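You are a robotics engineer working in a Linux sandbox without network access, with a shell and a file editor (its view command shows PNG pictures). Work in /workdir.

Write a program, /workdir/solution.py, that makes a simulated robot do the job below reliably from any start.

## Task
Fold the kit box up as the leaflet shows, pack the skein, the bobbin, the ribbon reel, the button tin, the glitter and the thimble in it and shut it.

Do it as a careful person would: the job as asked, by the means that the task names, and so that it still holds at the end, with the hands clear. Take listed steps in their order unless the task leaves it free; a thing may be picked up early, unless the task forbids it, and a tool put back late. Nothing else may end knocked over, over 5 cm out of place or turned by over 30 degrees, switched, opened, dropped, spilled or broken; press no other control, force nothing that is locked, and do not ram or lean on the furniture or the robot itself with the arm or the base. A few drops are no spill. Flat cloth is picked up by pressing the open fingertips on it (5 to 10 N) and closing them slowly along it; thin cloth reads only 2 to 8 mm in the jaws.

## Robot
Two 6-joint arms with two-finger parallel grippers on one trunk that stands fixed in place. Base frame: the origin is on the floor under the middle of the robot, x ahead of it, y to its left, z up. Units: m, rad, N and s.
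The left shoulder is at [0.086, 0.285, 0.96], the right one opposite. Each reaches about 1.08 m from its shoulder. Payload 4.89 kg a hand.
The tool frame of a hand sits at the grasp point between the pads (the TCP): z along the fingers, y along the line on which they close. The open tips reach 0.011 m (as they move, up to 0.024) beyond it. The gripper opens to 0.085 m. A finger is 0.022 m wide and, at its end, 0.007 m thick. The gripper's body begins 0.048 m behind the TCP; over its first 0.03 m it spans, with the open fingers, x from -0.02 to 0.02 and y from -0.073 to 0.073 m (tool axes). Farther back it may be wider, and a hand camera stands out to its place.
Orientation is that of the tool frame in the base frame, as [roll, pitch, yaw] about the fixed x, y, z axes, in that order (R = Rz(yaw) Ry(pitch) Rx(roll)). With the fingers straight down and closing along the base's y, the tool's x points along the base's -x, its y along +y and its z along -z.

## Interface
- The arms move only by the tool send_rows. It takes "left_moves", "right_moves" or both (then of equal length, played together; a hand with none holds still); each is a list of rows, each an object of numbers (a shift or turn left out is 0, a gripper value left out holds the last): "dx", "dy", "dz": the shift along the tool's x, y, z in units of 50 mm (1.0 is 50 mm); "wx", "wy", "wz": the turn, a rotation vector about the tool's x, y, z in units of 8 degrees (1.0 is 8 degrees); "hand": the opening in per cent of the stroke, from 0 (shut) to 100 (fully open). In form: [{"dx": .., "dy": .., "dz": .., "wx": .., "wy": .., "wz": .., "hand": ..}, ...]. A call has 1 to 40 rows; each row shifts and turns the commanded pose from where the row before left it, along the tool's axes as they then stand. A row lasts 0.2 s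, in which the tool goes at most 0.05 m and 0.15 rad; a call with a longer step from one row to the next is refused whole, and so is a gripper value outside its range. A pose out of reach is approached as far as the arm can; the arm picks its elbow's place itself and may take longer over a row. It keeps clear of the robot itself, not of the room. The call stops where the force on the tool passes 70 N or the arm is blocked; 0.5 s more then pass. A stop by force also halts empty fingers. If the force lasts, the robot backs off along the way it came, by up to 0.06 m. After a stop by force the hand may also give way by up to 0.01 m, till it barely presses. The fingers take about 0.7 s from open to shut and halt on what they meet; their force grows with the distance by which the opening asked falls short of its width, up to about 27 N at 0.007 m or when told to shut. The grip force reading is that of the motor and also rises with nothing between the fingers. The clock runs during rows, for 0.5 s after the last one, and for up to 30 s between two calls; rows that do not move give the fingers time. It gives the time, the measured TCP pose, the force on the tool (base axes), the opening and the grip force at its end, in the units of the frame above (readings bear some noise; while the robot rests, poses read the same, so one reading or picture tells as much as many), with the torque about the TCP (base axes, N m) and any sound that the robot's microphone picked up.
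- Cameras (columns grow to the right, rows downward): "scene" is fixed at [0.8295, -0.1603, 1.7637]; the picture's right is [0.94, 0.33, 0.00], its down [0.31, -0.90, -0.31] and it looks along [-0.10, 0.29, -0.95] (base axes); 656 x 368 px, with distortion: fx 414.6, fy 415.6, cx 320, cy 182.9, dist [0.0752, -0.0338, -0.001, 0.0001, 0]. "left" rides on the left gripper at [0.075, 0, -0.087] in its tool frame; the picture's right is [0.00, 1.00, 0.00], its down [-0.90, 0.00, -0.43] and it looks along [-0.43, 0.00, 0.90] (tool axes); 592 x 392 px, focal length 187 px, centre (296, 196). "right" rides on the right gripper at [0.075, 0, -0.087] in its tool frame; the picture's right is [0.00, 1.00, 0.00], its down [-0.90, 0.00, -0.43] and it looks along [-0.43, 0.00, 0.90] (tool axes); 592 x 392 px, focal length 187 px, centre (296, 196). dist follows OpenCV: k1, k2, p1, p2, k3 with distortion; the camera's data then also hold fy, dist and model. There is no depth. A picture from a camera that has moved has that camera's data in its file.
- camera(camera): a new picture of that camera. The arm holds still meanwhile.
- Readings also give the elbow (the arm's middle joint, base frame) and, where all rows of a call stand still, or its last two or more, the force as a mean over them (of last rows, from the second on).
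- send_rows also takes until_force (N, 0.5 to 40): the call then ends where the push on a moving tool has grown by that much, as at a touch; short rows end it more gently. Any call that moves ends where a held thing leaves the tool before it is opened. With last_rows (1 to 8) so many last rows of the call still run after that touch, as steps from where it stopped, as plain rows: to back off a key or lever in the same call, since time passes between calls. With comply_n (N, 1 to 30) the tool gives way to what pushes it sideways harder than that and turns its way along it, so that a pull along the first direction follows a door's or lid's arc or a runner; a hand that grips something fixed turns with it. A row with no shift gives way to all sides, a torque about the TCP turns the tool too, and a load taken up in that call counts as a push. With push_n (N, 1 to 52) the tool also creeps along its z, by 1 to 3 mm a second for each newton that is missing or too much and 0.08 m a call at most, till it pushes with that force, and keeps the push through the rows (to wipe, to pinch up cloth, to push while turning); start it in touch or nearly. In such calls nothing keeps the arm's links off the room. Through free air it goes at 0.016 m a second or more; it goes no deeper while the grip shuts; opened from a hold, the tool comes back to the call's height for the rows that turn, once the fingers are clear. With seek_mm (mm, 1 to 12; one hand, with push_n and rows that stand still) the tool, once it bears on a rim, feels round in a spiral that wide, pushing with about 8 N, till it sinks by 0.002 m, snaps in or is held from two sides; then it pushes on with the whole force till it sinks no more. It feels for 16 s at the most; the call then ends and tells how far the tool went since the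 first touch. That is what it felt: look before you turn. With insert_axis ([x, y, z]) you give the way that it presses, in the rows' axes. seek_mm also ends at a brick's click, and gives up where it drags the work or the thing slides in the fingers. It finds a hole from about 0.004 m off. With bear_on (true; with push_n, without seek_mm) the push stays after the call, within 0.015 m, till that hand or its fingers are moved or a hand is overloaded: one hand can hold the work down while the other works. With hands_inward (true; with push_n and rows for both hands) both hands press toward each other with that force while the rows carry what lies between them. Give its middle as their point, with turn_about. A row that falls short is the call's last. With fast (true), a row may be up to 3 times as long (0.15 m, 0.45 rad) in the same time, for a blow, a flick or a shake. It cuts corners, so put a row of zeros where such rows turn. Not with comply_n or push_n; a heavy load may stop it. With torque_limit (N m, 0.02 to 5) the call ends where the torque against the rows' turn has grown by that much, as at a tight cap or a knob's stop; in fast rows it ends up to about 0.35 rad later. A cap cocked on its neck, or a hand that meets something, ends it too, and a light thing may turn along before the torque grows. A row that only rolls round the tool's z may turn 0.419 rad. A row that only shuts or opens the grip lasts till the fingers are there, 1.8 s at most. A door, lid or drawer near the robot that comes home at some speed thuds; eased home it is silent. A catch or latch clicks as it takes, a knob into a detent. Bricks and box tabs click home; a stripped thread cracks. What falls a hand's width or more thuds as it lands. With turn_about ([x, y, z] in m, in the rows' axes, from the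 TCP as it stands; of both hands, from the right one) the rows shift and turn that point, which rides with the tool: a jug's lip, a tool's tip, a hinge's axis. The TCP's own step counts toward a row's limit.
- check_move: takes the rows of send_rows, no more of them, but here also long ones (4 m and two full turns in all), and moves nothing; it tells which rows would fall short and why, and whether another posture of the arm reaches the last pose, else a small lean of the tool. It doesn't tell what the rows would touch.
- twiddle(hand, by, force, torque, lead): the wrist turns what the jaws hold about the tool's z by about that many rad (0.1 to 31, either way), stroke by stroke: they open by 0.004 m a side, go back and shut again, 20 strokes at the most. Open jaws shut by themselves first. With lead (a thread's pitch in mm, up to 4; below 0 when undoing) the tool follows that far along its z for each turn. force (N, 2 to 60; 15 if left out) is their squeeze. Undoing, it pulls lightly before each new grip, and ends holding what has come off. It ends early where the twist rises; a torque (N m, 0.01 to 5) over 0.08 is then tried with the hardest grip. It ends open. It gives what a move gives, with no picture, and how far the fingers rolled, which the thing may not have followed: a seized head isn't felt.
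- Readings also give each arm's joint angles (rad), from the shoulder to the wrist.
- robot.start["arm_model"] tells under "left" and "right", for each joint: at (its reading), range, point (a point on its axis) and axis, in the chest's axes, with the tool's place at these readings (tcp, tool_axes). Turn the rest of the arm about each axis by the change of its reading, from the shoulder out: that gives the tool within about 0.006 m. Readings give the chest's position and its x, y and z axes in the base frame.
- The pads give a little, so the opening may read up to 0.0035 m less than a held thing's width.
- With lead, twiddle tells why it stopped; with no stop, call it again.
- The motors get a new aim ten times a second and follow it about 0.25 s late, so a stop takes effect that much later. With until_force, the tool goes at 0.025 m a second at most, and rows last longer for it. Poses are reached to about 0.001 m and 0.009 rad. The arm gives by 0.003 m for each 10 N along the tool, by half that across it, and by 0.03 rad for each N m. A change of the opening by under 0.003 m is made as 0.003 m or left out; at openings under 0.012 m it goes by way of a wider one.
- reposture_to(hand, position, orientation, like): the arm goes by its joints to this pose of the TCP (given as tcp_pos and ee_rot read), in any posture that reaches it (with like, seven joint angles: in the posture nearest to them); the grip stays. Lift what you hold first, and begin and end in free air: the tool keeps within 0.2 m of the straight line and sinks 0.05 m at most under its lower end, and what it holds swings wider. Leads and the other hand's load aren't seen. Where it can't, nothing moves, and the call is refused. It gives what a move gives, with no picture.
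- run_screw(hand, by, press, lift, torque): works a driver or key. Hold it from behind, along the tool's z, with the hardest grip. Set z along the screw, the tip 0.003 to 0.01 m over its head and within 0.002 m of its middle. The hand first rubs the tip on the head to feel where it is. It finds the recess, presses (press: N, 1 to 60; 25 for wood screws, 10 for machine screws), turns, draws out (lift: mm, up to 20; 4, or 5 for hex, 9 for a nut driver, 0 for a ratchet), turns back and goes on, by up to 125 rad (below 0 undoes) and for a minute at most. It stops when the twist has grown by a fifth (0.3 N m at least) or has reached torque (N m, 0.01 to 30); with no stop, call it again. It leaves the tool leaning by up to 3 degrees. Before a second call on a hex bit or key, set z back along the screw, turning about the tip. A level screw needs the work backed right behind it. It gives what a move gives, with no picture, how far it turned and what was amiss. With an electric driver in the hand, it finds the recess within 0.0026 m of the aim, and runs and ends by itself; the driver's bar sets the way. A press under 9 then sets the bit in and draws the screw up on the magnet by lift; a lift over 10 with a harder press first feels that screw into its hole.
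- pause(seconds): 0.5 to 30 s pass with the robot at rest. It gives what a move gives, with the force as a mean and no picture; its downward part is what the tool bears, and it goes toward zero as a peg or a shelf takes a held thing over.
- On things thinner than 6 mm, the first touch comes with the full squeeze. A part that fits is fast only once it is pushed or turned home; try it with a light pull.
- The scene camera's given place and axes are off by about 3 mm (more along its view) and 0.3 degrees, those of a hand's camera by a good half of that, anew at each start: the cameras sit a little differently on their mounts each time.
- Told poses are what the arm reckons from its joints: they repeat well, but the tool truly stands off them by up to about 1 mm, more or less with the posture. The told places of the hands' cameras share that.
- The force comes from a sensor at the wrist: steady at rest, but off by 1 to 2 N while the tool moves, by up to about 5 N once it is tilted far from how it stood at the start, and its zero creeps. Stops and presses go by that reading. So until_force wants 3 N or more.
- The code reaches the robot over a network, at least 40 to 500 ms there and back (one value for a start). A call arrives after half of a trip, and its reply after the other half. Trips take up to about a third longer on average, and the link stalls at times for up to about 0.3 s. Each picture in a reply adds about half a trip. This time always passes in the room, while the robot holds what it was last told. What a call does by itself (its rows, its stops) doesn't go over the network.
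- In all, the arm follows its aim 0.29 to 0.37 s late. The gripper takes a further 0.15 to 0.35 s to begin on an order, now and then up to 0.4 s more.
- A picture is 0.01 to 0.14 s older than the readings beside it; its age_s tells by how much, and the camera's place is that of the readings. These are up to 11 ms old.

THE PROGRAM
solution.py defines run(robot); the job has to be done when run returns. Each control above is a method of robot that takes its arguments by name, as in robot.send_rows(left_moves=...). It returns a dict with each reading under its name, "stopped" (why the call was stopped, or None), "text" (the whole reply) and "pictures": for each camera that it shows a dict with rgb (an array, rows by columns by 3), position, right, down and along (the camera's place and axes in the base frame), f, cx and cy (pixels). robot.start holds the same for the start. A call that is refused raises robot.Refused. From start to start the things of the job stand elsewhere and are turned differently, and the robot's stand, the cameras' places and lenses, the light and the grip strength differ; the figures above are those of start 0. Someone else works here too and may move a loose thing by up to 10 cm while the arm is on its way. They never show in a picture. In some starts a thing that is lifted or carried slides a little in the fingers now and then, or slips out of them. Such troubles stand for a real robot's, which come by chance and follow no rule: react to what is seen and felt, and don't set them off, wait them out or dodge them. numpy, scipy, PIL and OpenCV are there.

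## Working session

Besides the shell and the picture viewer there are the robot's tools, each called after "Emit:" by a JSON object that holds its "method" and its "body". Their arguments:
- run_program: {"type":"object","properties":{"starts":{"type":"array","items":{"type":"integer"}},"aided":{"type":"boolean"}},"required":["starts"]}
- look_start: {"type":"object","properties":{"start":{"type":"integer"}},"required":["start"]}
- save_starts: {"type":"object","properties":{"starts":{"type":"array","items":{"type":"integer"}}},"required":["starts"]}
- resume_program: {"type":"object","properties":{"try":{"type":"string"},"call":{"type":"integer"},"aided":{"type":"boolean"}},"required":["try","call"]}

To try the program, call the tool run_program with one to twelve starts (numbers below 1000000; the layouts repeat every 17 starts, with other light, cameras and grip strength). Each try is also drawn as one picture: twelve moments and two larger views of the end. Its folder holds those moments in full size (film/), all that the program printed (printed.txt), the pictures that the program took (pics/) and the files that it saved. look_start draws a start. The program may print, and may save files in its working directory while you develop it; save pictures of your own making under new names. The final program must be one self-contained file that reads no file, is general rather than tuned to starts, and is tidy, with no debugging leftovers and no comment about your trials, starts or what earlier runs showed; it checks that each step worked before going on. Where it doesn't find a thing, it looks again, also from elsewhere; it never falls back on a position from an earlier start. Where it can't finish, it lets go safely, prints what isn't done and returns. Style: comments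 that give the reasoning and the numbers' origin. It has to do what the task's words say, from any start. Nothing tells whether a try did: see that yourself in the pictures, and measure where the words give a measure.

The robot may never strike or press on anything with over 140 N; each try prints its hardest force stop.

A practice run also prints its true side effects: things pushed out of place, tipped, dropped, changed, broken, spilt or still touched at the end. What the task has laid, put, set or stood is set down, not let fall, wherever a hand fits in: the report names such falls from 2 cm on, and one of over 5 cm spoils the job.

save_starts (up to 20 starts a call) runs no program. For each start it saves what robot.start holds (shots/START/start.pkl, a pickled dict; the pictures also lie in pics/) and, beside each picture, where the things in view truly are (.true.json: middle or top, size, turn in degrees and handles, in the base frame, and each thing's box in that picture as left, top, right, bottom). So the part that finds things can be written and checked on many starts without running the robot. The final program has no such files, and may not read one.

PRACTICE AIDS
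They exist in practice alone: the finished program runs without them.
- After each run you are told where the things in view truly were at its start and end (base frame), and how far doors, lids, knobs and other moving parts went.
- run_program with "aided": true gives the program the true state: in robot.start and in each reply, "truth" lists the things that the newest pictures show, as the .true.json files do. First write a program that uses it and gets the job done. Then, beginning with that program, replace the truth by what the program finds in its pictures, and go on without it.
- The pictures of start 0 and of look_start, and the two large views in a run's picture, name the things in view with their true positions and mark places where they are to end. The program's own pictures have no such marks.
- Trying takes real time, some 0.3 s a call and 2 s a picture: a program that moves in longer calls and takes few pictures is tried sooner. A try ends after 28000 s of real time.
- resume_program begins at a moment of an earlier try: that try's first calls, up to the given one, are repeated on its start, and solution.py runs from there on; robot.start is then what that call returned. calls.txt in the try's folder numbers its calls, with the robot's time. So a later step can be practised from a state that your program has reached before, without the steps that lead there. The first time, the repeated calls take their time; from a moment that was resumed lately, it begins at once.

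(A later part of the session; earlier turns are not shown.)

Emit:
{"method": "run_program", "body": {"starts": [94,95,96,97,98,99,100,101,102,103,104,105], "aided": true}}

```text
start 94: the program ran to its end; ended at 768 s after 416 calls; force stops 0; side effects: none; picture: runs/093_start94/film.png
truly, at the start (base frame, m): kit box middle [0.608, 0.242, 0.741], turned 91.0 degrees; skein middle [0.902, 0.384, 0.756], turned -80.0 degrees; kit box inside top [0.606, 0.242, 0.743], turned 91.0 degrees; bobbin middle [0.948, 0.273, 0.753], turned -152.0 degrees; ribbon reel middle [0.874, 0.151, 0.749], turned 65.0 degrees; button tin middle [0.948, 0.181, 0.75], turned 18.0 degrees; glitter middle [1.005, 0.353, 0.752], turned 11.0 degrees; thimble middle [1.046, 0.108, 0.751], turned -93.0 degrees; kit box right side middle [0.606, 0.36, 0.741], turned to 0.0 degrees (shut 90.0, open 0.0); kit box right back ear middle [0.495, 0.358, 0.741], turned to 0.0 degrees (shut 90.0, open 0.0); leaflet middle [0.737, 0.572, 0.873], turned 8.0 degrees; kit box right front ear middle [0.719, 0.361, 0.741], turned to -0.0 degrees (shut 90.0, open 0.0); kit box back wall middle [0.496, 0.241, 0.741], turned to -0.0 degrees (shut 90.0, open 0.0); kit box right lid wing middle [0.384, 0.346, 0.741], turned to 0.0 degrees (shut 90.0, open 0.0); kit box left front ear middle [0.722, 0.127, 0.741], turned to -0.0 degrees (shut 90.0, open 0.0); kit box left side middle [0.609, 0.125, 0.741], turned to 0.0 degrees (shut 90.0, open 0.0)
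truly, at the end (base frame, m): kit box middle [0.555, 0.203, 0.741], turned 131.0 degrees; kit box inside top [0.554, 0.202, 0.743], turned 131.0 degrees; kit box wall top middle [0.619, 0.257, 0.792], turned to 92.4 degrees (shut 90.0, open 0.0); kit box lid middle [0.55, 0.198, 0.791], turned to 93.4 degrees (shut 90.0, open 0.0); kit box inner wall middle [0.616, 0.255, 0.767], turned to 86.8 degrees (shut 90.0, open 0.0); kit box front wall middle [0.621, 0.259, 0.767], turned to 89.5 degrees (shut 90.0, open 0.0); kit box right lid wing middle [0.495, 0.266, 0.771], turned to 90.5 degrees (shut 90.0, open 0.0); kit box right side middle [0.495, 0.272, 0.767], turned to 89.5 degrees (shut 90.0, open 0.0); kit box left lid wing middle [0.609, 0.134, 0.771], turned to 90.2 degrees (shut 90.0, open 0.0); kit box left side middle [0.615, 0.133, 0.767], turned to 89.9 degrees (shut 90.0, open 0.0); kit box back wall middle [0.489, 0.146, 0.767], turned to 87.7 degrees (shut 90.0, open 0.0); leaflet middle [0.737, 0.572, 0.873], turned 8.0 degrees
truly, parts that move: kit box right side turns from 90 (shut) to 0 (open) degrees: 0 at the start, 0 to 159.6 on the way, 89.5 at the end; kit box right back ear turns from 90 (shut) to 0 (open) degrees: 0 at the start, -74 to 160.2 on the way, 90.3 at the end; kit box right front ear turns from 90 (shut) to 0 (open) degrees: -0 at the start, -74 to 161.5 on the way, 89.6 at the end; kit box back wall turns from 90 (shut) to 0 (open) degrees: -0 at the start, -0.2 to 90.5 on the way, 87.7 at the end; kit box right lid wing turns from 90 (shut) to 0 (open) degrees: 0 at the start, 0 to 156.2 on the way, 90.5 at the end; kit box left front ear turns from 90 (shut) to 0 (open) degrees: -0 at the start, -73.2 to 163.1 on the way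, 89.6 at the end; kit box left side turns from 90 (shut) to 0 (open) degrees: 0 at the start, 0 to 159.3 on the way, 89.9 at the end; kit box front wall turns from 90 (shut) to 0 (open) degrees: -0 at the start, -0.1 to 90.6 on the way, 89.5 at the end
The box is folded, packed and shut.

start 95: the program ran to its end; ended at 807 s after 404 calls; force stops 0; side effects: none; picture: runs/093_start95/film.png
truly, at the start (base frame, m): kit box middle [0.677, -0.132, 0.741], turned 79.0 degrees; skein middle [0.633, -0.366, 0.756], turned -123.0 degrees; kit box inside top [0.676, -0.132, 0.743], turned 79.0 degrees; bobbin middle [0.836, -0.344, 0.753], turned 66.0 degrees; ribbon reel middle [0.896, -0.304, 0.749], turned -27.0 degrees; button tin middle [0.89, -0.545, 0.75], turned -62.0 degrees; glitter middle [0.951, -0.265, 0.752], turned 12.0 degrees; thimble middle [1.037, -0.368, 0.751], turned 68.0 degrees; kit box right back ear middle [0.591, 0.005, 0.741], turned to 0.0 degrees (shut 90.0, open 0.0); kit box right lid wing middle [0.48, 0.016, 0.741], turned to 0.0 degrees (shut 90.0, open 0.0); kit box back wall middle [0.567, -0.11, 0.741], turned to -0.0 degrees (shut 90.0, open 0.0); kit box lid middle [0.462, -0.089, 0.741], turned to 0.0 degrees (shut 90.0, open 0.0); kit box right side middle [0.7, -0.017, 0.741], turned to 0.0 degrees (shut 90.0, open 0.0); kit box lid flap middle [0.362, -0.069, 0.741], turned to -0.0 degrees (shut 90.0, open 0.0); kit box left back ear middle [0.545, -0.225, 0.741], turned to 0.0 degrees (shut 90.0, open 0.0); kit box left lid wing middle [0.438, -0.193, 0.741], turned to 0.0 degrees (shut 90.0, open 0.0)
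truly, at the end (base frame, m): kit box inside top [0.645, -0.001, 0.743], turned 59.0 degrees; kit box wall top middle [0.718, -0.045, 0.792], turned to 92.2 degrees (shut 90.0, open 0.0); kit box lid middle [0.641, 0.002, 0.791], turned to 93.4 degrees (shut 90.0, open 0.0); kit box lid flap middle [0.711, -0.041, 0.768], turned to 86.4 degrees (shut 90.0, open 0.0); kit box inner wall middle [0.715, -0.043, 0.767], turned to 87.0 degrees (shut 90.0, open 0.0); kit box front wall middle [0.721, -0.047, 0.767], turned to 89.5 degrees (shut 90.0, open 0.0); kit box right lid wing middle [0.688, 0.074, 0.771], turned to 92.7 degrees (shut 90.0, open 0.0); kit box right side middle [0.694, 0.076, 0.767], turned to 89.9 degrees (shut 90.0, open 0.0); kit box left lid wing middle [0.598, -0.075, 0.771], turned to 89.4 degrees (shut 90.0, open 0.0); kit box left side middle [0.6, -0.08, 0.767], turned to 89.7 degrees (shut 90.0, open 0.0); kit box back wall middle [0.572, 0.043, 0.767], turned to 87.8 degrees (shut 90.0, open 0.0); leaflet middle [1.032, -0.046, 0.873], turned -39.0 degrees
truly, parts that move: kit box right back ear turns from 90 (shut) to 0 (open) degrees: 0 at the start, -74.8 to 161.6 on the way, 91.4 at the end; kit box right lid wing turns from 90 (shut) to 0 (open) degrees: 0 at the start, 0 to 159.4 on the way, 92.7 at the end; kit box back wall turns from 90 (shut) to 0 (open) degrees: -0 at the start, -0.1 to 90.5 on the way, 87.8 at the end; kit box lid turns from 90 (shut) to 0 (open) degrees: 0 at the start, -4.6 to 93.4 on the way, 93.4 at the end; kit box right side turns from 90 (shut) to 0 (open) degrees: 0 at the start, 0 to 159.8 on the way, 89.9 at the end; kit box lid flap turns from 90 (shut) to 0 (open) degrees: -0 at the start, -0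 to 121.5 on the way, 86.4 at the end; kit box left back ear turns from 90 (shut) to 0 (open) degrees: 0 at the start, -73.5 to 162.2 on the way, 91.2 at the end; kit box left lid wing turns from 90 (shut) to 0 (open) degrees: 0 at the start, 0 to 161.4 on the way, 89.4 at the end
The box is folded, packed and shut.

start 96: the program ran to its end; ended at 881 s after 481 calls; force stops 1, the hardest at 70 N; side effects: none; picture: runs/093_start96/film.png
truly, at the start (base frame, m): kit box middle [0.549, 0.365, 0.741], turned 101.0 degrees; skein middle [0.895, 0.345, 0.756], turned 115.0 degrees; kit box inside top [0.548, 0.364, 0.743], turned 101.0 degrees; bobbin middle [0.79, 0.295, 0.753], turned -52.0 degrees; ribbon reel middle [0.892, 0.237, 0.749], turned -12.0 degrees; button tin middle [0.799, 0.21, 0.75], turned -106.0 degrees; glitter middle [0.895, 0.527, 0.752], turned 159.0 degrees; thimble middle [0.915, 0.421, 0.751], turned -44.0 degrees; kit box right back ear middle [0.417, 0.457, 0.741], turned to 0.0 degrees (shut 90.0, open 0.0); kit box right side middle [0.526, 0.48, 0.741], turned to 0.0 degrees (shut 90.0, open 0.0); kit box right lid wing middle [0.31, 0.426, 0.741], turned to 0.0 degrees (shut 90.0, open 0.0); kit box back wall middle [0.439, 0.343, 0.741], turned to -0.0 degrees (shut 90.0, open 0.0); leaflet middle [0.618, 0.68, 0.873], turned 0.0 degrees; kit box left back ear middle [0.463, 0.228, 0.741], turned to 0.0 degrees (shut 90.0, open 0.0); kit box left side middle [0.572, 0.25, 0.741], turned to 0.0 degrees (shut 90.0, open 0.0); kit box lid middle [0.334, 0.322, 0.741], turned to 0.0 degrees (shut 90.0, open 0.0)
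truly, at the end (base frame, m): kit box inside top [0.554, 0.354, 0.743], turned 131.0 degrees; kit box wall top middle [0.618, 0.41, 0.792], turned to 92.1 degrees (shut 90.0, open 0.0); kit box lid middle [0.55, 0.35, 0.79], turned to 93.8 degrees (shut 90.0, open 0.0); kit box inner wall middle [0.615, 0.408, 0.767], turned to 87.1 degrees (shut 90.0, open 0.0); kit box front wall middle [0.62, 0.413, 0.767], turned to 89.5 degrees (shut 90.0, open 0.0); kit box right lid wing middle [0.495, 0.417, 0.77], turned to 90.4 degrees (shut 90.0, open 0.0); kit box right side middle [0.495, 0.424, 0.767], turned to 89.6 degrees (shut 90.0, open 0.0); kit box left lid wing middle [0.61, 0.287, 0.77], turned to 89.2 degrees (shut 90.0, open 0.0); kit box left side middle [0.616, 0.287, 0.767], turned to 90.2 degrees (shut 90.0, open 0.0); kit box back wall middle [0.49, 0.297, 0.767], turned to 87.7 degrees (shut 90.0, open 0.0); leaflet middle [0.618, 0.68, 0.873], turned 0.0 degrees
truly, parts that move: kit box right back ear turns from 90 (shut) to 0 (open) degrees: 0 at the start, -75.6 to 159.7 on the way, 90.1 at the end; kit box right side turns from 90 (shut) to 0 (open) degrees: 0 at the start, 0 to 160.1 on the way, 89.6 at the end; kit box right lid wing turns from 90 (shut) to 0 (open) degrees: 0 at the start, 0 to 160.8 on the way, 90.4 at the end; kit box back wall turns from 90 (shut) to 0 (open) degrees: -0 at the start, -0.1 to 90.5 on the way, 87.7 at the end; kit box left back ear turns from 90 (shut) to 0 (open) degrees: 0 at the start, -72.5 to 159.2 on the way, 90.1 at the end; kit box left side turns from 90 (shut) to 0 (open) degrees: 0 at the start, 0 to 159.1 on the way, 90.2 at the end; kit box lid turns from 90 (shut) to 0 (open) degrees: 0 at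 the start, -0.4 to 93.8 on the way, 93.8 at the end; kit box right front ear turns from 90 (shut) to 0 (open) degrees: -0 at the start, -75.6 to 160.3 on the way, 89.6 at the end
The front wall gave trouble: stopped in row 8 (right hand): the force on the tool passed its limit at 70 N (the readings are from after the stop)
The front wall is 26 degrees short
The box is folded, packed and shut.

start 97: the program ran to its end; ended at 597 s after 314 calls; force stops 0; side effects: none; picture: runs/093_start97/film.png
truly, at the start (base frame, m): kit box middle [0.639, 0.273, 0.741], turned 97.0 degrees; skein middle [0.944, 0.317, 0.756], turned 153.0 degrees; kit box inside top [0.637, 0.273, 0.743], turned 97.0 degrees; bobbin middle [1.065, 0.251, 0.753], turned -111.0 degrees; ribbon reel middle [1.036, 0.171, 0.749], turned 72.0 degrees; button tin middle [0.778, 0.1, 0.75], turned -179.0 degrees; glitter middle [0.946, 0.144, 0.752], turned -22.0 degrees; thimble middle [0.848, 0.173, 0.751], turned -30.0 degrees; kit box right side middle [0.625, 0.389, 0.741], turned to 0.0 degrees (shut 90.0, open 0.0); leaflet middle [0.747, 0.59, 0.873], turned 11.0 degrees; kit box right back ear middle [0.514, 0.376, 0.741], turned to 0.0 degrees (shut 90.0, open 0.0); kit box right front ear middle [0.737, 0.402, 0.741], turned to -0.0 degrees (shut 90.0, open 0.0); kit box left back ear middle [0.542, 0.143, 0.741], turned to 0.0 degrees (shut 90.0, open 0.0); kit box back wall middle [0.527, 0.26, 0.741], turned to -0.0 degrees (shut 90.0, open 0.0); kit box front wall middle [0.75, 0.286, 0.741], turned to -0.0 degrees (shut 90.0, open 0.0); kit box left side middle [0.653, 0.156, 0.741], turned to 0.0 degrees (shut 90.0, open 0.0)
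truly, at the end (base frame, m): kit box middle [0.588, 0.227, 0.741], turned 88.0 degrees; skein middle [0.586, 0.259, 0.759], turned 88.0 degrees; kit box inside top [0.587, 0.227, 0.743], turned 88.0 degrees; bobbin middle [0.639, 0.264, 0.756], turned -112.0 degrees; ribbon reel middle [1.113, 0.17, 0.749], turned 71.0 degrees; button tin middle [0.778, 0.1, 0.75], turned -179.0 degrees; glitter middle [0.946, 0.144, 0.752], turned -22.0 degrees; thimble middle [0.848, 0.173, 0.751], turned -30.0 degrees; kit box left lid wing middle [0.398, 0.145, 0.834], turned to 90.0 degrees (shut 90.0, open 0.0); kit box wall top middle [0.672, 0.224, 0.792], turned to 93.3 degrees (shut 90.0, open 0.0); kit box front wall middle [0.675, 0.224, 0.767], turned to 89.5 degrees (shut 90.0, open 0.0); kit box inner wall middle [0.668, 0.225, 0.767], turned to 85.9 degrees (shut 90.0, open 0.0); kit box lid flap middle [0.33, 0.234, 0.882], turned to 69.7 degrees (shut 90.0, open 0.0); kit box left side middle [0.586, 0.135, 0.767], turned to 90.0 degrees (shut 90.0, open 0.0); kit box left back ear middle [0.504, 0.166, 0.767], turned to 90.9 degrees (shut 90.0, open 0.0); kit box lid middle [0.392, 0.233, 0.816], turned to -0.4 degrees (shut 90.0, open 0.0)
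truly, parts that move: kit box right side turns from 90 (shut) to 0 (open) degrees: 0 at the start, 0 to 159.2 on the way, 90 at the end; kit box right back ear turns from 90 (shut) to 0 (open) degrees: 0 at the start, -73 to 161.9 on the way, 92.3 at the end; kit box right front ear turns from 90 (shut) to 0 (open) degrees: -0 at the start, -73 to 161.2 on the way, 89.6 at the end; kit box left back ear turns from 90 (shut) to 0 (open) degrees: 0 at the start, -72 to 160 on the way, 90.9 at the end; kit box back wall turns from 90 (shut) to 0 (open) degrees: -0 at the start, -0.2 to 86 on the way, 34.4 at the end; kit box front wall turns from 90 (shut) to 0 (open) degrees: -0 at the start, -0.1 to 90.6 on the way, 89.5 at the end; kit box left side turns from 90 (shut) to 0 (open) degrees: 0 at the start, 0 to 158.9 on the way, 90 at the end; kit box wall top turns from 90 (shut) to 0 (open) degrees: -0 at the start, -0 to 96.6 on the way, 93.3 at the end
The ribbon reel gave trouble: the arms have no way to do it
The ribbon reel gave trouble: the arms have no way to do it
The ribbon reel gave trouble: the arms have no way to do it
The ribbon reel gave trouble: the arms have no way to do it
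The ribbon reel gave trouble: the arms have no way to do it
The ribbon reel gave trouble: the arms have no way to do it
The ribbon reel gave trouble: the arms have no way to do it
The ribbon reel gave trouble: the arms have no way to do it
The ribbon reel gave trouble: the arms have no way to do it
The ribbon reel gave trouble: the arms have no way to do it
Stopped: the ribbon reel could not be packed.
Not done: pack the ribbon reel, pack the button tin, pack the glitter, pack the thimble, count the contents, shut the lid.

start 98: the program ran to its end; ended at 819 s after 435 calls; force stops 0; side effects: none; picture: runs/093_start98/film.png
truly, at the start (base frame, m): kit box middle [0.631, -0.158, 0.741], turned 12.0 degrees; skein middle [1.062, -0.368, 0.756], turned 163.0 degrees; kit box inside top [0.631, -0.157, 0.743], turned 12.0 degrees; bobbin middle [0.964, -0.472, 0.753], turned 48.0 degrees; ribbon reel middle [0.89, -0.294, 0.749], turned -4.0 degrees; button tin middle [0.827, -0.422, 0.75], turned -144.0 degrees; glitter middle [0.931, -0.394, 0.752], turned 66.0 degrees; thimble middle [0.855, -0.537, 0.751], turned 63.0 degrees; kit box lid middle [0.586, 0.056, 0.741], turned to 0.0 degrees (shut 90.0, open 0.0); kit box back wall middle [0.608, -0.049, 0.741], turned to -0.0 degrees (shut 90.0, open 0.0); kit box right lid wing middle [0.689, 0.082, 0.741], turned to 0.0 degrees (shut 90.0, open 0.0); kit box right back ear middle [0.722, -0.025, 0.741], turned to 0.0 degrees (shut 90.0, open 0.0); kit box lid flap middle [0.564, 0.156, 0.741], turned to 0.0 degrees (shut 90.0, open 0.0); kit box left lid wing middle [0.48, 0.037, 0.741], turned to 0.0 degrees (shut 90.0, open 0.0); kit box left back ear middle [0.494, -0.073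, 0.741], turned to 0.0 degrees (shut 90.0, open 0.0); kit box right side middle [0.746, -0.134, 0.741], turned to 0.0 degrees (shut 90.0, open 0.0)
truly, at the end (base frame, m): kit box inside top [0.645, -0.001, 0.743], turned 59.0 degrees; kit box wall top middle [0.718, -0.045, 0.792], turned to 92.5 degrees (shut 90.0, open 0.0); kit box lid middle [0.64, 0.001, 0.79], turned to 93.7 degrees (shut 90.0, open 0.0); kit box inner wall middle [0.715, -0.043, 0.767], turned to 86.7 degrees (shut 90.0, open 0.0); kit box front wall middle [0.721, -0.047, 0.767], turned to 89.5 degrees (shut 90.0, open 0.0); kit box right lid wing middle [0.687, 0.075, 0.77], turned to 89.7 degrees (shut 90.0, open 0.0); kit box right side middle [0.693, 0.077, 0.767], turned to 89.6 degrees (shut 90.0, open 0.0); kit box left lid wing middle [0.599, -0.074, 0.771], turned to 92.1 degrees (shut 90.0, open 0.0); kit box left side middle [0.6, -0.081, 0.767], turned to 90.0 degrees (shut 90.0, open 0.0); kit box back wall middle [0.571, 0.043, 0.767], turned to 87.7 degrees (shut 90.0, open 0.0); leaflet middle [0.988, -0.034, 0.873], turned -49.0 degrees
truly, parts that move: kit box lid turns from 90 (shut) to 0 (open) degrees: 0 at the start, -0.5 to 93.7 on the way, 93.7 at the end; kit box back wall turns from 90 (shut) to 0 (open) degrees: -0 at the start, -0.1 to 90.5 on the way, 87.7 at the end; kit box right lid wing turns from 90 (shut) to 0 (open) degrees: 0 at the start, 0 to 156.3 on the way, 89.7 at the end; kit box right back ear turns from 90 (shut) to 0 (open) degrees: 0 at the start, -73.5 to 161.3 on the way, 90.6 at the end; kit box lid flap turns from 90 (shut) to 0 (open) degrees: 0 at the start, 0 to 121.5 on the way, 86.1 at the end; kit box left lid wing turns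 from 90 (shut) to 0 (open) degrees: 0 at the start, 0 to 158.8 on the way, 92.1 at the end; kit box left back ear turns from 90 (shut) to 0 (open) degrees: 0 at the start, -70.1 to 160.6 on the way, 90.9 at the end; kit box right side turns from 90 (shut) to 0 (open) degrees: 0 at the start, 0 to 159.4 on the way, 89.6 at the end
The thimble gave trouble: the right jaws hold nothing
The box is folded, packed and shut.

start 99: the program ran to its end; ended at 923 s after 432 calls; force stops 0; side effects: none; picture: runs/093_start99/film.png
truly, at the start (base frame, m): kit box middle [0.65, 0.323, 0.741], turned 85.0 degrees; skein middle [0.996, 0.185, 0.756], turned 154.0 degrees; kit box inside top [0.649, 0.323, 0.743], turned 85.0 degrees; bobbin middle [0.906, 0.214, 0.753], turned 67.0 degrees; ribbon reel middle [0.813, 0.187, 0.749], turned -46.0 degrees; button tin middle [0.955, 0.419, 0.75], turned 135.0 degrees; glitter middle [0.963, 0.277, 0.752], turned -27.0 degrees; thimble middle [0.877, 0.165, 0.751], turned 134.0 degrees; leaflet middle [0.613, 0.632, 0.873], turned -11.0 degrees; kit box right side middle [0.659, 0.44, 0.741], turned to 0.0 degrees (shut 90.0, open 0.0); kit box right back ear middle [0.548, 0.449, 0.741], turned to 0.0 degrees (shut 90.0, open 0.0); kit box right front ear middle [0.772, 0.431, 0.741], turned to -0.0 degrees (shut 90.0, open 0.0); kit box back wall middle [0.538, 0.332, 0.741], turned to -0.0 degrees (shut 90.0, open 0.0); kit box front wall middle [0.762, 0.314, 0.741], turned to -0.0 degrees (shut 90.0, open 0.0); kit box right lid wing middle [0.437, 0.447, 0.741], turned to 0.0 degrees (shut 90.0, open 0.0); kit box wall top middle [0.791, 0.312, 0.741], turned to -0.0 degrees (shut 90.0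, open 0.0)
truly, at the end (base frame, m): kit box inside top [0.523, 0.303, 0.743], turned 141.0 degrees; kit box wall top middle [0.576, 0.369, 0.792], turned to 92.1 degrees (shut 90.0, open 0.0); kit box lid middle [0.52, 0.299, 0.791], turned to 93.0 degrees (shut 90.0, open 0.0); kit box inner wall middle [0.574, 0.366, 0.767], turned to 87.1 degrees (shut 90.0, open 0.0); kit box front wall middle [0.579, 0.372, 0.767], turned to 89.4 degrees (shut 90.0, open 0.0); kit box right lid wing middle [0.454, 0.356, 0.771], turned to 90.3 degrees (shut 90.0, open 0.0); kit box right side middle [0.453, 0.362, 0.767], turned to 89.7 degrees (shut 90.0, open 0.0); kit box left lid wing middle [0.589, 0.246, 0.771], turned to 90.0 degrees (shut 90.0, open 0.0); kit box left side middle [0.595, 0.247, 0.767], turned to 89.9 degrees (shut 90.0, open 0.0); kit box back wall middle [0.469, 0.236, 0.767], turned to 87.8 degrees (shut 90.0, open 0.0); leaflet middle [0.613, 0.632, 0.873], turned -11.0 degrees
truly, parts that move: kit box right side turns from 90 (shut) to 0 (open) degrees: 0 at the start, 0 to 159.5 on the way, 89.7 at the end; kit box right back ear turns from 90 (shut) to 0 (open) degrees: 0 at the start, -73.9 to 162.6 on the way, 91.9 at the end; kit box right front ear turns from 90 (shut) to 0 (open) degrees: -0 at the start, -73.9 to 159.2 on the way, 89.6 at the end; kit box back wall turns from 90 (shut) to 0 (open) degrees: -0 at the start, -0.3 to 90.5 on the way, 87.8 at the end; kit box front wall turns from 90 (shut) to 0 (open) degrees: -0 at the start, -0.1 to 90.6 on the way, 89.4 at the end; kit box right lid wing turns from 90 (shut) to 0 (open) degrees: 0 at the start, 0 to 158.3 on the way, 90.3 at the end; kit box wall top turns from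 90 (shut) to 0 (open) degrees: -0 at the start, -0 to 96.4 on the way, 92.1 at the end; kit box left side turns from 90 (shut) to 0 (open) degrees: 0 at the start, 0 to 159 on the way, 89.9 at the end
The box is folded, packed and shut.

start 100: the program ran to its end; ended at 816 s after 431 calls; force stops 0; side effects: none; picture: runs/093_start100/film.png
truly, at the start (base frame, m): kit box middle [0.655, 0.314, 0.741], turned 97.0 degrees; skein middle [0.968, 0.383, 0.756], turned -89.0 degrees; kit box inside top [0.653, 0.313, 0.743], turned 97.0 degrees; bobbin middle [0.866, 0.207, 0.753], turned 50.0 degrees; ribbon reel middle [0.9, 0.395, 0.749], turned -80.0 degrees; button tin middle [1.01, 0.157, 0.75], turned -26.0 degrees; glitter middle [0.871, 0.084, 0.752], turned 115.0 degrees; thimble middle [0.995, 0.098, 0.751], turned -123.0 degrees; leaflet middle [0.789, 0.584, 0.873], turned 5.0 degrees; kit box right side middle [0.642, 0.43, 0.741], turned to 0.0 degrees (shut 90.0, open 0.0); kit box right back ear middle [0.531, 0.417, 0.741], turned to 0.0 degrees (shut 90.0, open 0.0); kit box right front ear middle [0.754, 0.443, 0.741], turned to -0.0 degrees (shut 90.0, open 0.0); kit box right lid wing middle [0.422, 0.394, 0.741], turned to 0.0 degrees (shut 90.0, open 0.0); kit box back wall middle [0.544, 0.301, 0.741], turned to -0.0 degrees (shut 90.0, open 0.0); kit box left side middle [0.668, 0.197, 0.741], turned to 0.0 degrees (shut 90.0, open 0.0); kit box front wall middle [0.767, 0.326, 0.741], turned to -0.0 degrees (shut 90.0, open 0.0)
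truly, at the end (base frame, m): kit box inside top [0.594, 0.175, 0.743], turned 87.0 degrees; kit box wall top middle [0.679, 0.17, 0.792], turned to 92.0 degrees (shut 90.0, open 0.0); kit box lid middle [0.589, 0.175, 0.792], turned to 92.3 degrees (shut 90.0, open 0.0); kit box inner wall middle [0.675, 0.17, 0.767], turned to 87.2 degrees (shut 90.0, open 0.0); kit box front wall middle [0.682, 0.17, 0.767], turned to 89.4 degrees (shut 90.0, open 0.0); kit box right lid wing middle [0.597, 0.261, 0.773], turned to 92.4 degrees (shut 90.0, open 0.0); kit box right side middle [0.601, 0.266, 0.767], turned to 89.9 degrees (shut 90.0, open 0.0); kit box left lid wing middle [0.587, 0.088, 0.773], turned to 90.1 degrees (shut 90.0, open 0.0); kit box left side middle [0.59, 0.083, 0.767], turned to 89.9 degrees (shut 90.0, open 0.0); kit box back wall middle [0.508, 0.179, 0.767], turned to 87.7 degrees (shut 90.0, open 0.0); leaflet middle [0.789, 0.584, 0.873], turned 5.0 degrees
truly, parts that move: kit box right side turns from 90 (shut) to 0 (open) degrees: 0 at the start, 0 to 159.5 on the way, 89.9 at the end; kit box right back ear turns from 90 (shut) to 0 (open) degrees: 0 at the start, -73.8 to 161.8 on the way, 91.3 at the end; kit box right front ear turns from 90 (shut) to 0 (open) degrees: -0 at the start, -73.8 to 162.4 on the way, 89.6 at the end; kit box right lid wing turns from 90 (shut) to 0 (open) degrees: 0 at the start, 0 to 159.2 on the way, 92.4 at the end; kit box back wall turns from 90 (shut) to 0 (open) degrees: -0 at the start, -0.2 to 90.5 on the way, 87.7 at the end; kit box left side turns from 90 (shut) to 0 (open) degrees: 0 at the start, 0 to 159.5 on the way, 89.9 at the end; kit box front wall turns from 90 (shut) to 0 (open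) degrees: -0 at the start, -0 to 90.6 on the way, 89.4 at the end; kit box lid turns from 90 (shut) to 0 (open) degrees: 0 at the start, -0.2 to 92.3 on the way, 92.3 at the end
The glitter gave trouble: the left jaws hold nothing
The box is folded, packed and shut.

start 101: the program ran to its end; ended at 729 s after 400 calls; force stops 0; side effects: none; picture: runs/093_start101/film.png
truly, at the start (base frame, m): kit box middle [0.617, 0.22, 0.741], turned 117.0 degrees; skein middle [0.99, 0.381, 0.756], turned 103.0 degrees; kit box inside top [0.615, 0.219, 0.743], turned 117.0 degrees; bobbin middle [0.831, 0.401, 0.753], turned 69.0 degrees; ribbon reel middle [1.043, 0.114, 0.749], turned 134.0 degrees; button tin middle [0.893, 0.241, 0.75], turned -65.0 degrees; glitter middle [0.905, 0.427, 0.752], turned -152.0 degrees; thimble middle [0.836, 0.118, 0.751], turned -77.0 degrees; leaflet middle [0.645, 0.545, 0.873], turned -1.0 degrees; kit box right front ear middle [0.662, 0.376, 0.741], turned to -0.0 degrees (shut 90.0, open 0.0); kit box right side middle [0.563, 0.324, 0.741], turned to 0.0 degrees (shut 90.0, open 0.0); kit box front wall middle [0.716, 0.272, 0.741], turned to -0.0 degrees (shut 90.0, open 0.0); kit box wall top middle [0.742, 0.285, 0.741], turned to -0.0 degrees (shut 90.0, open 0.0); kit box right back ear middle [0.464, 0.272, 0.741], turned to 0.0 degrees (shut 90.0, open 0.0); kit box left lid wing middle [0.468, 0.023, 0.741], turned to 0.0 degrees (shut 90.0, open 0.0); kit box inner wall middle [0.767, 0.298, 0.741], turned to -0.0 degrees (shut 90.0, open 0.0)
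truly, at the end (base frame, m): kit box inside top [0.634, 0.227, 0.743], turned 118.0 degrees; kit box wall top middle [0.709, 0.267, 0.792], turned to 92.6 degrees (shut 90.0, open 0.0); kit box lid middle [0.629, 0.224, 0.793], turned to 92.2 degrees (shut 90.0, open 0.0); kit box inner wall middle [0.706, 0.265, 0.767], turned to 86.5 degrees (shut 90.0, open 0.0); kit box front wall middle [0.712, 0.268, 0.767], turned to 89.5 degrees (shut 90.0, open 0.0); kit box right lid wing middle [0.591, 0.303, 0.773], turned to 90.0 degrees (shut 90.0, open 0.0); kit box right side middle [0.592, 0.308, 0.767], turned to 89.9 degrees (shut 90.0, open 0.0); kit box left lid wing middle [0.673, 0.149, 0.773], turned to 91.0 degrees (shut 90.0, open 0.0); kit box left side middle [0.678, 0.147, 0.767], turned to 89.9 degrees (shut 90.0, open 0.0); kit box back wall middle [0.558, 0.186, 0.767], turned to 87.6 degrees (shut 90.0, open 0.0); leaflet middle [0.645, 0.545, 0.873], turned -1.0 degrees
truly, parts that move: kit box right front ear turns from 90 (shut) to 0 (open) degrees: -0 at the start, -74.4 to 159.6 on the way, 89.6 at the end; kit box right side turns from 90 (shut) to 0 (open) degrees: 0 at the start, 0 to 159.7 on the way, 89.9 at the end; kit box front wall turns from 90 (shut) to 0 (open) degrees: -0 at the start, -0.1 to 90.6 on the way, 89.5 at the end; kit box wall top turns from 90 (shut) to 0 (open) degrees: -0 at the start, -2.7 to 96.6 on the way, 92.6 at the end; kit box right back ear turns from 90 (shut) to 0 (open) degrees: 0 at the start, -74.3 to 161.9 on the way, 90.8 at the end; kit box left lid wing turns from 90 (shut) to 0 (open) degrees: 0 at the start, 0 to 157.2 on the way, 91 at the end; kit box inner wall turns from 90 (shut) to 0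 (open) degrees: -0 at the start, -0 to 101.2 on the way, 86.5 at the end; kit box left back ear turns from 90 (shut) to 0 (open) degrees: 0 at the start, -72.4 to 161.3 on the way, 90.8 at the end
The box is folded, packed and shut.

start 102: the program ran to its end; ended at 953 s after 462 calls; force stops 0; side effects: none; picture: runs/093_start102/film.png
truly, at the start (base frame, m): kit box middle [0.626, 0.231, 0.741], turned 103.0 degrees; skein middle [1.079, 0.239, 0.756], turned -86.0 degrees; kit box inside top [0.625, 0.231, 0.743], turned 103.0 degrees; bobbin middle [0.88, 0.362, 0.753], turned 143.0 degrees; ribbon reel middle [1.035, 0.065, 0.749], turned 67.0 degrees; button tin middle [0.951, 0.15, 0.75], turned -91.0 degrees; glitter middle [0.825, 0.07, 0.752], turned -24.0 degrees; thimble middle [1.004, 0.141, 0.751], turned 42.0 degrees; kit box left back ear middle [0.544, 0.092, 0.741], turned to 0.0 degrees (shut 90.0, open 0.0); kit box left lid wing middle [0.433, 0.077, 0.741], turned to 0.0 degrees (shut 90.0, open 0.0); kit box right back ear middle [0.491, 0.32, 0.741], turned to 0.0 degrees (shut 90.0, open 0.0); kit box left side middle [0.653, 0.117, 0.741], turned to 0.0 degrees (shut 90.0, open 0.0); kit box right side middle [0.6, 0.345, 0.741], turned to 0.0 degrees (shut 90.0, open 0.0); kit box right lid wing middle [0.385, 0.285, 0.741], turned to 0.0 degrees (shut 90.0, open 0.0); kit box back wall middle [0.517, 0.206, 0.741], turned to -0.0 degrees (shut 90.0, open 0.0); leaflet middle [0.735, 0.502, 0.873], turned 2.0 degrees
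truly, at the end (base frame, m): kit box inside top [0.597, 0.1, 0.743], turned 87.0 degrees; kit box wall top middle [0.682, 0.096, 0.792], turned to 92.6 degrees (shut 90.0, open 0.0); kit box lid middle [0.592, 0.101, 0.792], turned to 92.7 degrees (shut 90.0, open 0.0); kit box inner wall middle [0.679, 0.096, 0.767], turned to 86.6 degrees (shut 90.0, open 0.0); kit box front wall middle [0.686, 0.096, 0.767], turned to 89.5 degrees (shut 90.0, open 0.0); kit box right lid wing middle [0.6, 0.187, 0.772], turned to 91.7 degrees (shut 90.0, open 0.0); kit box right side middle [0.604, 0.192, 0.767], turned to 89.9 degrees (shut 90.0, open 0.0); kit box left lid wing middle [0.59, 0.014, 0.772], turned to 90.2 degrees (shut 90.0, open 0.0); kit box left side middle [0.594, 0.009, 0.767], turned to 89.9 degrees (shut 90.0, open 0.0); kit box back wall middle [0.511, 0.105, 0.767], turned to 87.6 degrees (shut 90.0, open 0.0); leaflet middle [0.735, 0.502, 0.873], turned 2.0 degrees
truly, parts that move: kit box left back ear turns from 90 (shut) to 0 (open) degrees: 0 at the start, -74.8 to 160 on the way, 90.4 at the end; kit box left lid wing turns from 90 (shut) to 0 (open) degrees: 0 at the start, -0.2 to 158.5 on the way, 90.2 at the end; kit box right back ear turns from 90 (shut) to 0 (open) degrees: 0 at the start, -75.4 to 160.4 on the way, 90.5 at the end; kit box left side turns from 90 (shut) to 0 (open) degrees: 0 at the start, 0 to 159.8 on the way, 89.9 at the end; kit box right side turns from 90 (shut) to 0 (open) degrees: 0 at the start, 0 to 160 on the way, 89.9 at the end; kit box right lid wing turns from 90 (shut) to 0 (open) degrees: 0 at the start, 0 to 157.7 on the way, 91.7 at the end; kit box back wall turns from 90 (shut) to 0 (open) degrees: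 -0 at the start, -0.1 to 90.5 on the way, 87.6 at the end; kit box lid turns from 90 (shut) to 0 (open) degrees: 0 at the start, -0.4 to 92.7 on the way, 92.7 at the end
The bobbin gave trouble: the left jaws hold nothing
The box is folded, packed and shut.

start 103: the program ran to its end; ended at 1048 s after 418 calls; force stops 0; side effects: none; picture: runs/093_start103/film.png
truly, at the start (base frame, m): kit box middle [0.568, 0.358, 0.741], turned 86.0 degrees; skein middle [0.978, 0.419, 0.756], turned -134.0 degrees; kit box inside top [0.566, 0.359, 0.743], turned 86.0 degrees; bobbin middle [1.035, 0.231, 0.753], turned 42.0 degrees; ribbon reel middle [0.863, 0.223, 0.749], turned 67.0 degrees; button tin middle [0.846, 0.441, 0.75], turned -95.0 degrees; glitter middle [0.884, 0.356, 0.752], turned 25.0 degrees; thimble middle [0.828, 0.34, 0.751], turned -145.0 degrees; leaflet middle [0.673, 0.725, 0.873], turned 2.0 degrees; kit box right side middle [0.575, 0.475, 0.741], turned to 0.0 degrees (shut 90.0, open 0.0); kit box right front ear middle [0.687, 0.468, 0.741], turned to -0.0 degrees (shut 90.0, open 0.0); kit box right back ear middle [0.463, 0.482, 0.741], turned to 0.0 degrees (shut 90.0, open 0.0); kit box left side middle [0.561, 0.241, 0.741], turned to 0.0 degrees (shut 90.0, open 0.0); kit box left front ear middle [0.673, 0.235, 0.741], turned to -0.0 degrees (shut 90.0, open 0.0); kit box front wall middle [0.68, 0.352, 0.741], turned to -0.0 degrees (shut 90.0, open 0.0); kit box back wall middle [0.456, 0.365, 0.741], turned to -0.0 degrees (shut 90.0, open 0.0)
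truly, at the end (base frame, m): kit box middle [0.591, 0.226, 0.741], turned 88.0 degrees; skein middle [0.589, 0.256, 0.759], turned 88.0 degrees; kit box inside top [0.59, 0.226, 0.743], turned 88.0 degrees; bobbin middle [0.636, 0.261, 0.756], turned 40.0 degrees; ribbon reel middle [0.85, 0.301, 0.749], turned 62.0 degrees; button tin middle [0.846, 0.441, 0.75], turned -95.0 degrees; glitter middle [0.884, 0.356, 0.752], turned 25.0 degrees; thimble middle [0.828, 0.34, 0.751], turned -145.0 degrees; kit box lid flap middle [0.333, 0.233, 0.882], turned to 70.6 degrees (shut 90.0, open 0.0); kit box left lid wing middle [0.401, 0.144, 0.834], turned to 89.7 degrees (shut 90.0, open 0.0); kit box lid middle [0.395, 0.231, 0.816], turned to -0.4 degrees (shut 90.0, open 0.0); kit box right lid wing middle [0.406, 0.317, 0.834], turned to 92.7 degrees (shut 90.0, open 0.0); kit box back wall middle [0.483, 0.229, 0.756], turned to 34.3 degrees (shut 90.0, open 0.0); kit box left back ear middle [0.507, 0.165, 0.767], turned to 92.5 degrees (shut 90.0, open 0.0); kit box right back ear middle [0.511, 0.291, 0.767], turned to 91.5 degrees (shut 90.0, open 0.0); kit box left side middle [0.589, 0.134, 0.767], turned to 89.9 degrees (shut 90.0, open 0.0)
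truly, parts that move: kit box right side turns from 90 (shut) to 0 (open) degrees: 0 at the start, 0 to 160 on the way, 89.9 at the end; kit box right front ear turns from 90 (shut) to 0 (open) degrees: -0 at the start, -75.4 to 160.9 on the way, 89.6 at the end; kit box right back ear turns from 90 (shut) to 0 (open) degrees: 0 at the start, -75.4 to 159.8 on the way, 91.5 at the end; kit box left side turns from 90 (shut) to 0 (open) degrees: 0 at the start, 0 to 159.2 on the way, 89.9 at the end; kit box left front ear turns from 90 (shut) to 0 (open) degrees: -0 at the start, -72.8 to 161 on the way, 89.6 at the end; kit box front wall turns from 90 (shut) to 0 (open) degrees: -0 at the start, -0.1 to 90.6 on the way, 89.5 at the end; kit box back wall turns from 90 (shut) to 0 (open) degrees: -0 at the start, -0.2 to 85 on the way, 34.3 at the end; kit box wall top turns from 90 (shut) to 0 (open) degrees: -0 at the start, -2.5 to 96.5 on the way, 91.9 at the end
The ribbon reel gave trouble: the ribbon reel was not found
Stopped: the ribbon reel was not found.
Not done: pack the ribbon reel, pack the button tin, pack the glitter, pack the thimble, count the contents, shut the lid.

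start 104: the program ran to its end; ended at 808 s after 434 calls; force stops 0; side effects: none; picture: runs/093_start104/film.png
truly, at the start (base frame, m): kit box middle [0.621, 0.356, 0.741], turned 99.0 degrees; skein middle [0.895, 0.447, 0.756], turned 60.0 degrees; kit box inside top [0.62, 0.356, 0.743], turned 99.0 degrees; bobbin middle [0.984, 0.354, 0.753], turned -179.0 degrees; ribbon reel middle [1.022, 0.235, 0.749], turned 56.0 degrees; button tin middle [0.899, 0.318, 0.75], turned 69.0 degrees; glitter middle [0.912, 0.226, 0.752], turned -30.0 degrees; thimble middle [0.857, 0.191, 0.751], turned -17.0 degrees; leaflet middle [0.616, 0.684, 0.873], turned 0.0 degrees; kit box right side middle [0.603, 0.472, 0.741], turned to 0.0 degrees (shut 90.0, open 0.0); kit box right front ear middle [0.714, 0.49, 0.741], turned to -0.0 degrees (shut 90.0, open 0.0); kit box right back ear middle [0.493, 0.454, 0.741], turned to 0.0 degrees (shut 90.0, open 0.0); kit box front wall middle [0.732, 0.374, 0.741], turned to -0.0 degrees (shut 90.0, open 0.0); kit box wall top middle [0.761, 0.379, 0.741], turned to -0.0 degrees (shut 90.0, open 0.0); kit box back wall middle [0.51, 0.339, 0.741], turned to -0.0 degrees (shut 90.0, open 0.0); kit box inner wall middle [0.789, 0.383, 0.741], turned to -0.0 degrees (shut 90.0, open 0.0)
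truly, at the end (base frame, m): kit box inside top [0.524, 0.304, 0.743], turned 142.0 degrees; kit box wall top middle [0.577, 0.371, 0.792], turned to 92.9 degrees (shut 90.0, open 0.0); kit box lid middle [0.521, 0.3, 0.791], turned to 93.6 degrees (shut 90.0, open 0.0); kit box inner wall middle [0.575, 0.368, 0.767], turned to 86.2 degrees (shut 90.0, open 0.0); kit box front wall middle [0.579, 0.373, 0.767], turned to 89.5 degrees (shut 90.0, open 0.0); kit box right lid wing middle [0.455, 0.356, 0.771], turned to 91.7 degrees (shut 90.0, open 0.0); kit box right side middle [0.454, 0.362, 0.767], turned to 89.5 degrees (shut 90.0, open 0.0); kit box left lid wing middle [0.591, 0.248, 0.771], turned to 89.9 degrees (shut 90.0, open 0.0); kit box left side middle [0.597, 0.248, 0.767], turned to 89.9 degrees (shut 90.0, open 0.0); kit box back wall middle [0.471, 0.237, 0.767], turned to 87.7 degrees (shut 90.0, open 0.0); leaflet middle [0.616, 0.684, 0.873], turned 0.0 degrees
truly, parts that move: kit box right side turns from 90 (shut) to 0 (open) degrees: 0 at the start, 0 to 159.8 on the way, 89.5 at the end; kit box right front ear turns from 90 (shut) to 0 (open) degrees: -0 at the start, -74.7 to 160.1 on the way, 89.6 at the end; kit box right back ear turns from 90 (shut) to 0 (open) degrees: 0 at the start, -74.7 to 161.9 on the way, 90.4 at the end; kit box front wall turns from 90 (shut) to 0 (open) degrees: -0 at the start, -0.1 to 90.6 on the way, 89.5 at the end; kit box wall top turns from 90 (shut) to 0 (open) degrees: -0 at the start, -0 to 96.7 on the way, 92.9 at the end; kit box back wall turns from 90 (shut) to 0 (open) degrees: -0 at the start, -0.2 to 90.5 on the way, 87.7 at the end; kit box inner wall turns from 90 (shut) to 0 (open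) degrees: -0 at the start, -0 to 100.7 on the way, 86.2 at the end; kit box left side turns from 90 (shut) to 0 (open) degrees: 0 at the start, 0 to 159.6 on the way, 89.9 at the end
The bobbin gave trouble: the left jaws hold nothing
The box is folded, packed and shut.

start 105: the program ran to its end; ended at 804 s after 409 calls; force stops 0; side effects: none; picture: runs/093_start105/film.png
truly, at the start (base frame, m): kit box middle [0.58, 0.221, 0.741], turned 103.0 degrees; skein middle [0.855, 0.314, 0.756], turned 132.0 degrees; kit box inside top [0.578, 0.221, 0.743], turned 103.0 degrees; bobbin middle [1.046, 0.244, 0.753], turned 83.0 degrees; ribbon reel middle [0.992, 0.099, 0.749], turned -137.0 degrees; button tin middle [0.914, 0.121, 0.75], turned 79.0 degrees; glitter middle [0.992, 0.306, 0.752], turned 99.0 degrees; thimble middle [0.935, 0.322, 0.751], turned -94.0 degrees; leaflet middle [0.575, 0.493, 0.873], turned 1.0 degrees; kit box left back ear middle [0.497, 0.082, 0.741], turned to 0.0 degrees (shut 90.0, open 0.0); kit box left side middle [0.606, 0.107, 0.741], turned to 0.0 degrees (shut 90.0, open 0.0); kit box left lid wing middle [0.387, 0.068, 0.741], turned to 0.0 degrees (shut 90.0, open 0.0); kit box left front ear middle [0.716, 0.132, 0.741], turned to -0.0 degrees (shut 90.0, open 0.0); kit box back wall middle [0.471, 0.196, 0.741], turned to -0.0 degrees (shut 90.0, open 0.0); kit box lid middle [0.366, 0.173, 0.741], turned to 0.0 degrees (shut 90.0, open 0.0); kit box right side middle [0.554, 0.335, 0.741], turned to 0.0 degrees (shut 90.0, open 0.0)
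truly, at the end (base frame, m): kit box inside top [0.627, 0.1, 0.743], turned 87.0 degrees; kit box wall top middle [0.712, 0.096, 0.792], turned to 92.1 degrees (shut 90.0, open 0.0); kit box lid middle [0.621, 0.1, 0.79], turned to 94.0 degrees (shut 90.0, open 0.0); kit box inner wall middle [0.708, 0.097, 0.767], turned to 87.1 degrees (shut 90.0, open 0.0); kit box lid flap middle [0.704, 0.097, 0.766], turned to 85.8 degrees (shut 90.0, open 0.0); kit box front wall middle [0.715, 0.096, 0.767], turned to 89.5 degrees (shut 90.0, open 0.0); kit box right lid wing middle [0.628, 0.186, 0.77], turned to 92.4 degrees (shut 90.0, open 0.0); kit box right side middle [0.632, 0.192, 0.767], turned to 89.9 degrees (shut 90.0, open 0.0); kit box left lid wing middle [0.62, 0.014, 0.77], turned to 90.4 degrees (shut 90.0, open 0.0); kit box left side middle [0.624, 0.009, 0.767], turned to 89.9 degrees (shut 90.0, open 0.0); kit box back wall middle [0.541, 0.104, 0.767], turned to 87.9 degrees (shut 90.0, open 0.0); leaflet middle [0.575, 0.493, 0.873], turned 1.0 degrees
truly, parts that move: kit box left back ear turns from 90 (shut) to 0 (open) degrees: 0 at the start, -73.5 to 162.9 on the way, 91.6 at the end; kit box left side turns from 90 (shut) to 0 (open) degrees: 0 at the start, 0 to 159.4 on the way, 89.9 at the end; kit box left lid wing turns from 90 (shut) to 0 (open) degrees: 0 at the start, 0 to 157.3 on the way, 90.4 at the end; kit box left front ear turns from 90 (shut) to 0 (open) degrees: -0 at the start, -73.6 to 161.7 on the way, 89.6 at the end; kit box back wall turns from 90 (shut) to 0 (open) degrees: -0 at the start, -0.1 to 90.5 on the way, 87.9 at the end; kit box lid turns from 90 (shut) to 0 (open) degrees: 0 at the start, -0.4 to 94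 on the way, 94 at the end; kit box right side turns from 90 (shut) to 0 (open) degrees: 0 at the start, 0 to 159.8 on the way, 89.9 at the end; kit box right front ear turns from 90 (shut) to 0 (open) degrees: -0 at the start, -74.7 to 162.5 on the way, 89.6 at the end
The box is folded, packed and shut.
```

```bash
cd /workdir; for d in runs/093_*; do echo $d; grep -A4 "^FLAP" $d/log.txt | tail -n +2 | cut -c1-150 | sed 's/rs=.*lid=/lid=/; s/rfe=.*lid=/lid=/'; done
```

```text
runs/093_start100
    TRUE button tin [637. 141. 753.] inbox [ 45.7 -30.6  13.5] yaw 16.0 tilt 0
413   pic right true@[ 0.8 -0.1] 0.3 tilt0 lid=72 flap=99
414 t782 R[ 53.  -25.3  70.1] F[1. 1. 0.] w45.2  
415 t784 R[ 53.8 -25.1  64.6] F[1. 1. 0.] w44.4 g3  
runs/093_start101
    TRUE bobbin [659. 281. 756.] inbox [49.9 35.8 16.6] yaw 22.0 tilt 0
382   pic left true@[ 2.4 -0.1] -0.0 tilt0 lfe=90 lbe=93 fw=90 wt=93 iw=86 bw=90 lid=71 flap=103
383 t697 L[52.7 25.  71. ] F[ 1. -0. -1.] w45.1 r[-94.6  25.9  30.6] F[-4.  1. -1.] w70.7  
384 t698 L[53.2 25.  65.3] F[ 1. -0. -1.] w44.0 g2 r[-94.7  25.8  30.7] F[-4.  0. -1.] w70.7  
runs/093_start102
    TRUE ribbon reel [587.  47. 752.] inbox [ -5.7 -53.7  12.5] yaw 20.0 tilt 0
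444   pic right true@[1.2 0.8] 0.3 tilt0 lid=72 flap=100 rw=90
445 t915 l[-96.1 -25.3  29.8] F[-3. -1. -0.] w70.8 R[ 52.9 -24.6  70.3] F[ 2. -0.  1.] w46.4  
446 t917 R[ 53.4 -23.9  64.9] F[2. 0. 2.] w44.4 g2  
runs/093_start103
runs/093_start104
    TRUE bobbin [523. 362. 756.] inbox [45.3 35.  16.6] yaw -140.0 tilt 0
416   pic left true@[-0.3 -2.5] 0.6 tilt0 lfe=90 lbe=92 fw=90 wt=93 iw=86 bw=90 lid=72 flap=100
417 t776 L[50.8 25.5 69.8] F[2. 0. 1.] w45.7 g2  
418 t778 L[51.1 25.4 64.4] F[0. 0. 1.] w46.1 g4  
runs/093_start105
    TRUE button tin [670.  67. 753.] inbox [ 45.6 -30.2  13.3] yaw 91.0 tilt 0
    TRUE glitter [578.  96. 755.] inbox [-47.5  -5.1  15.3] yaw 80.0 tilt 0
    TRUE thimble [581. 146. 754.] inbox [-46.7  45.   14.3] yaw -141.0 tilt 0
390   pic right true@[0.2 0.9] -0.6 tilt0 lid=73 flap=100
runs/093_start94
398   pic left true@[ 0.3 -2.3] 0.5 tilt0 lfe=90 lbe=91 fw=90 wt=92 iw=87 bw=90 lid=72 flap=99
399 t737 L[51.6 24.9 69.5] F[1. 0. 1.] w45.9 g1 r[-97.   24.   28.5] F[-3.  1.  1.] w70.9  
400 t739 L[52.  25.3 63.6] F[ 2. -1.  1.] w44.6 g1  
401 t740 L[63.5 25.3 49. ] F[-1.  1.  1.] w60.1  
runs/093_start95
    TRUE skein [660.  28. 759.] inbox [-0.9 33.  20.3] yaw -122.0 tilt 0
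385   pic right true@[1.2 0.4] 0.0 tilt0 lid=72 flap=99
386 t769 R[ 52.4 -24.6  70.5] F[ 3. -1. -1.] w45.2 g1  
387 t771 R[ 52.7 -24.5  63.9] F[0. 1. 0.] w54.5 STOP stopped in row 1 (right hand): the held thing left the tool; the commanded  ['stopped in row 1 (r
runs/093_start96
463   pic left true@[ 2.1 -0.6] 0.3 tilt0 lfe=90 lbe=91 fw=90 wt=92 iw=87 bw=89 lid=74 flap=106 lw=90
464 t850 L[52.  26.7 69.9] F[ 3. -1.  1.] w44.1 g2  
465 t851 L[53.1 26.7 64.4] F[ 4. -0.  2.] w44.5 g2 r[-95.4  24.7  31.6] F[-3. -1. -0.] w69.8  
466 t853 L[64.3 26.5 48.9] F[-0.  1.  1.] w59.7 g2  
runs/093_start97
runs/093_start98
    TRUE bobbin [705.   8. 756.] inbox [48.6 40.  16. ] yaw 33.0 tilt 0
    TRUE ribbon reel [614. -40. 752.] inbox [ -4.9 -47.9  12. ] yaw 54.0 tilt 0
    TRUE button tin [669. -50. 753.] inbox [ 47.4 -28.3  13. ] yaw -174.0 tilt 0
417   pic right true@[0.8 0.9] -0.1 tilt0 lid=73 flap=101
runs/093_start99
    TRUE bobbin [522. 361. 756.] inbox [44.8 35.3 16.2] yaw 88.0 tilt 0
411   pic left true@[ 0.3 -1.9] -0.1 tilt0 lfe=90 lbe=93 fw=90 wt=92 iw=87 bw=89 lid=73 flap=100
412 t883 L[50.5 24.9 69.7] F[3. 1. 0.] w45.6 g1 r[-96.8  24.3  27.5] F[-4.  2.  0.] w70.1  
413 t885 L[51.1 24.8 63.8] F[1. 1. 2.] w43.9 g3 r[-96.6  24.2  27.6] F[-3.  1.  1.] w70.1  
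```

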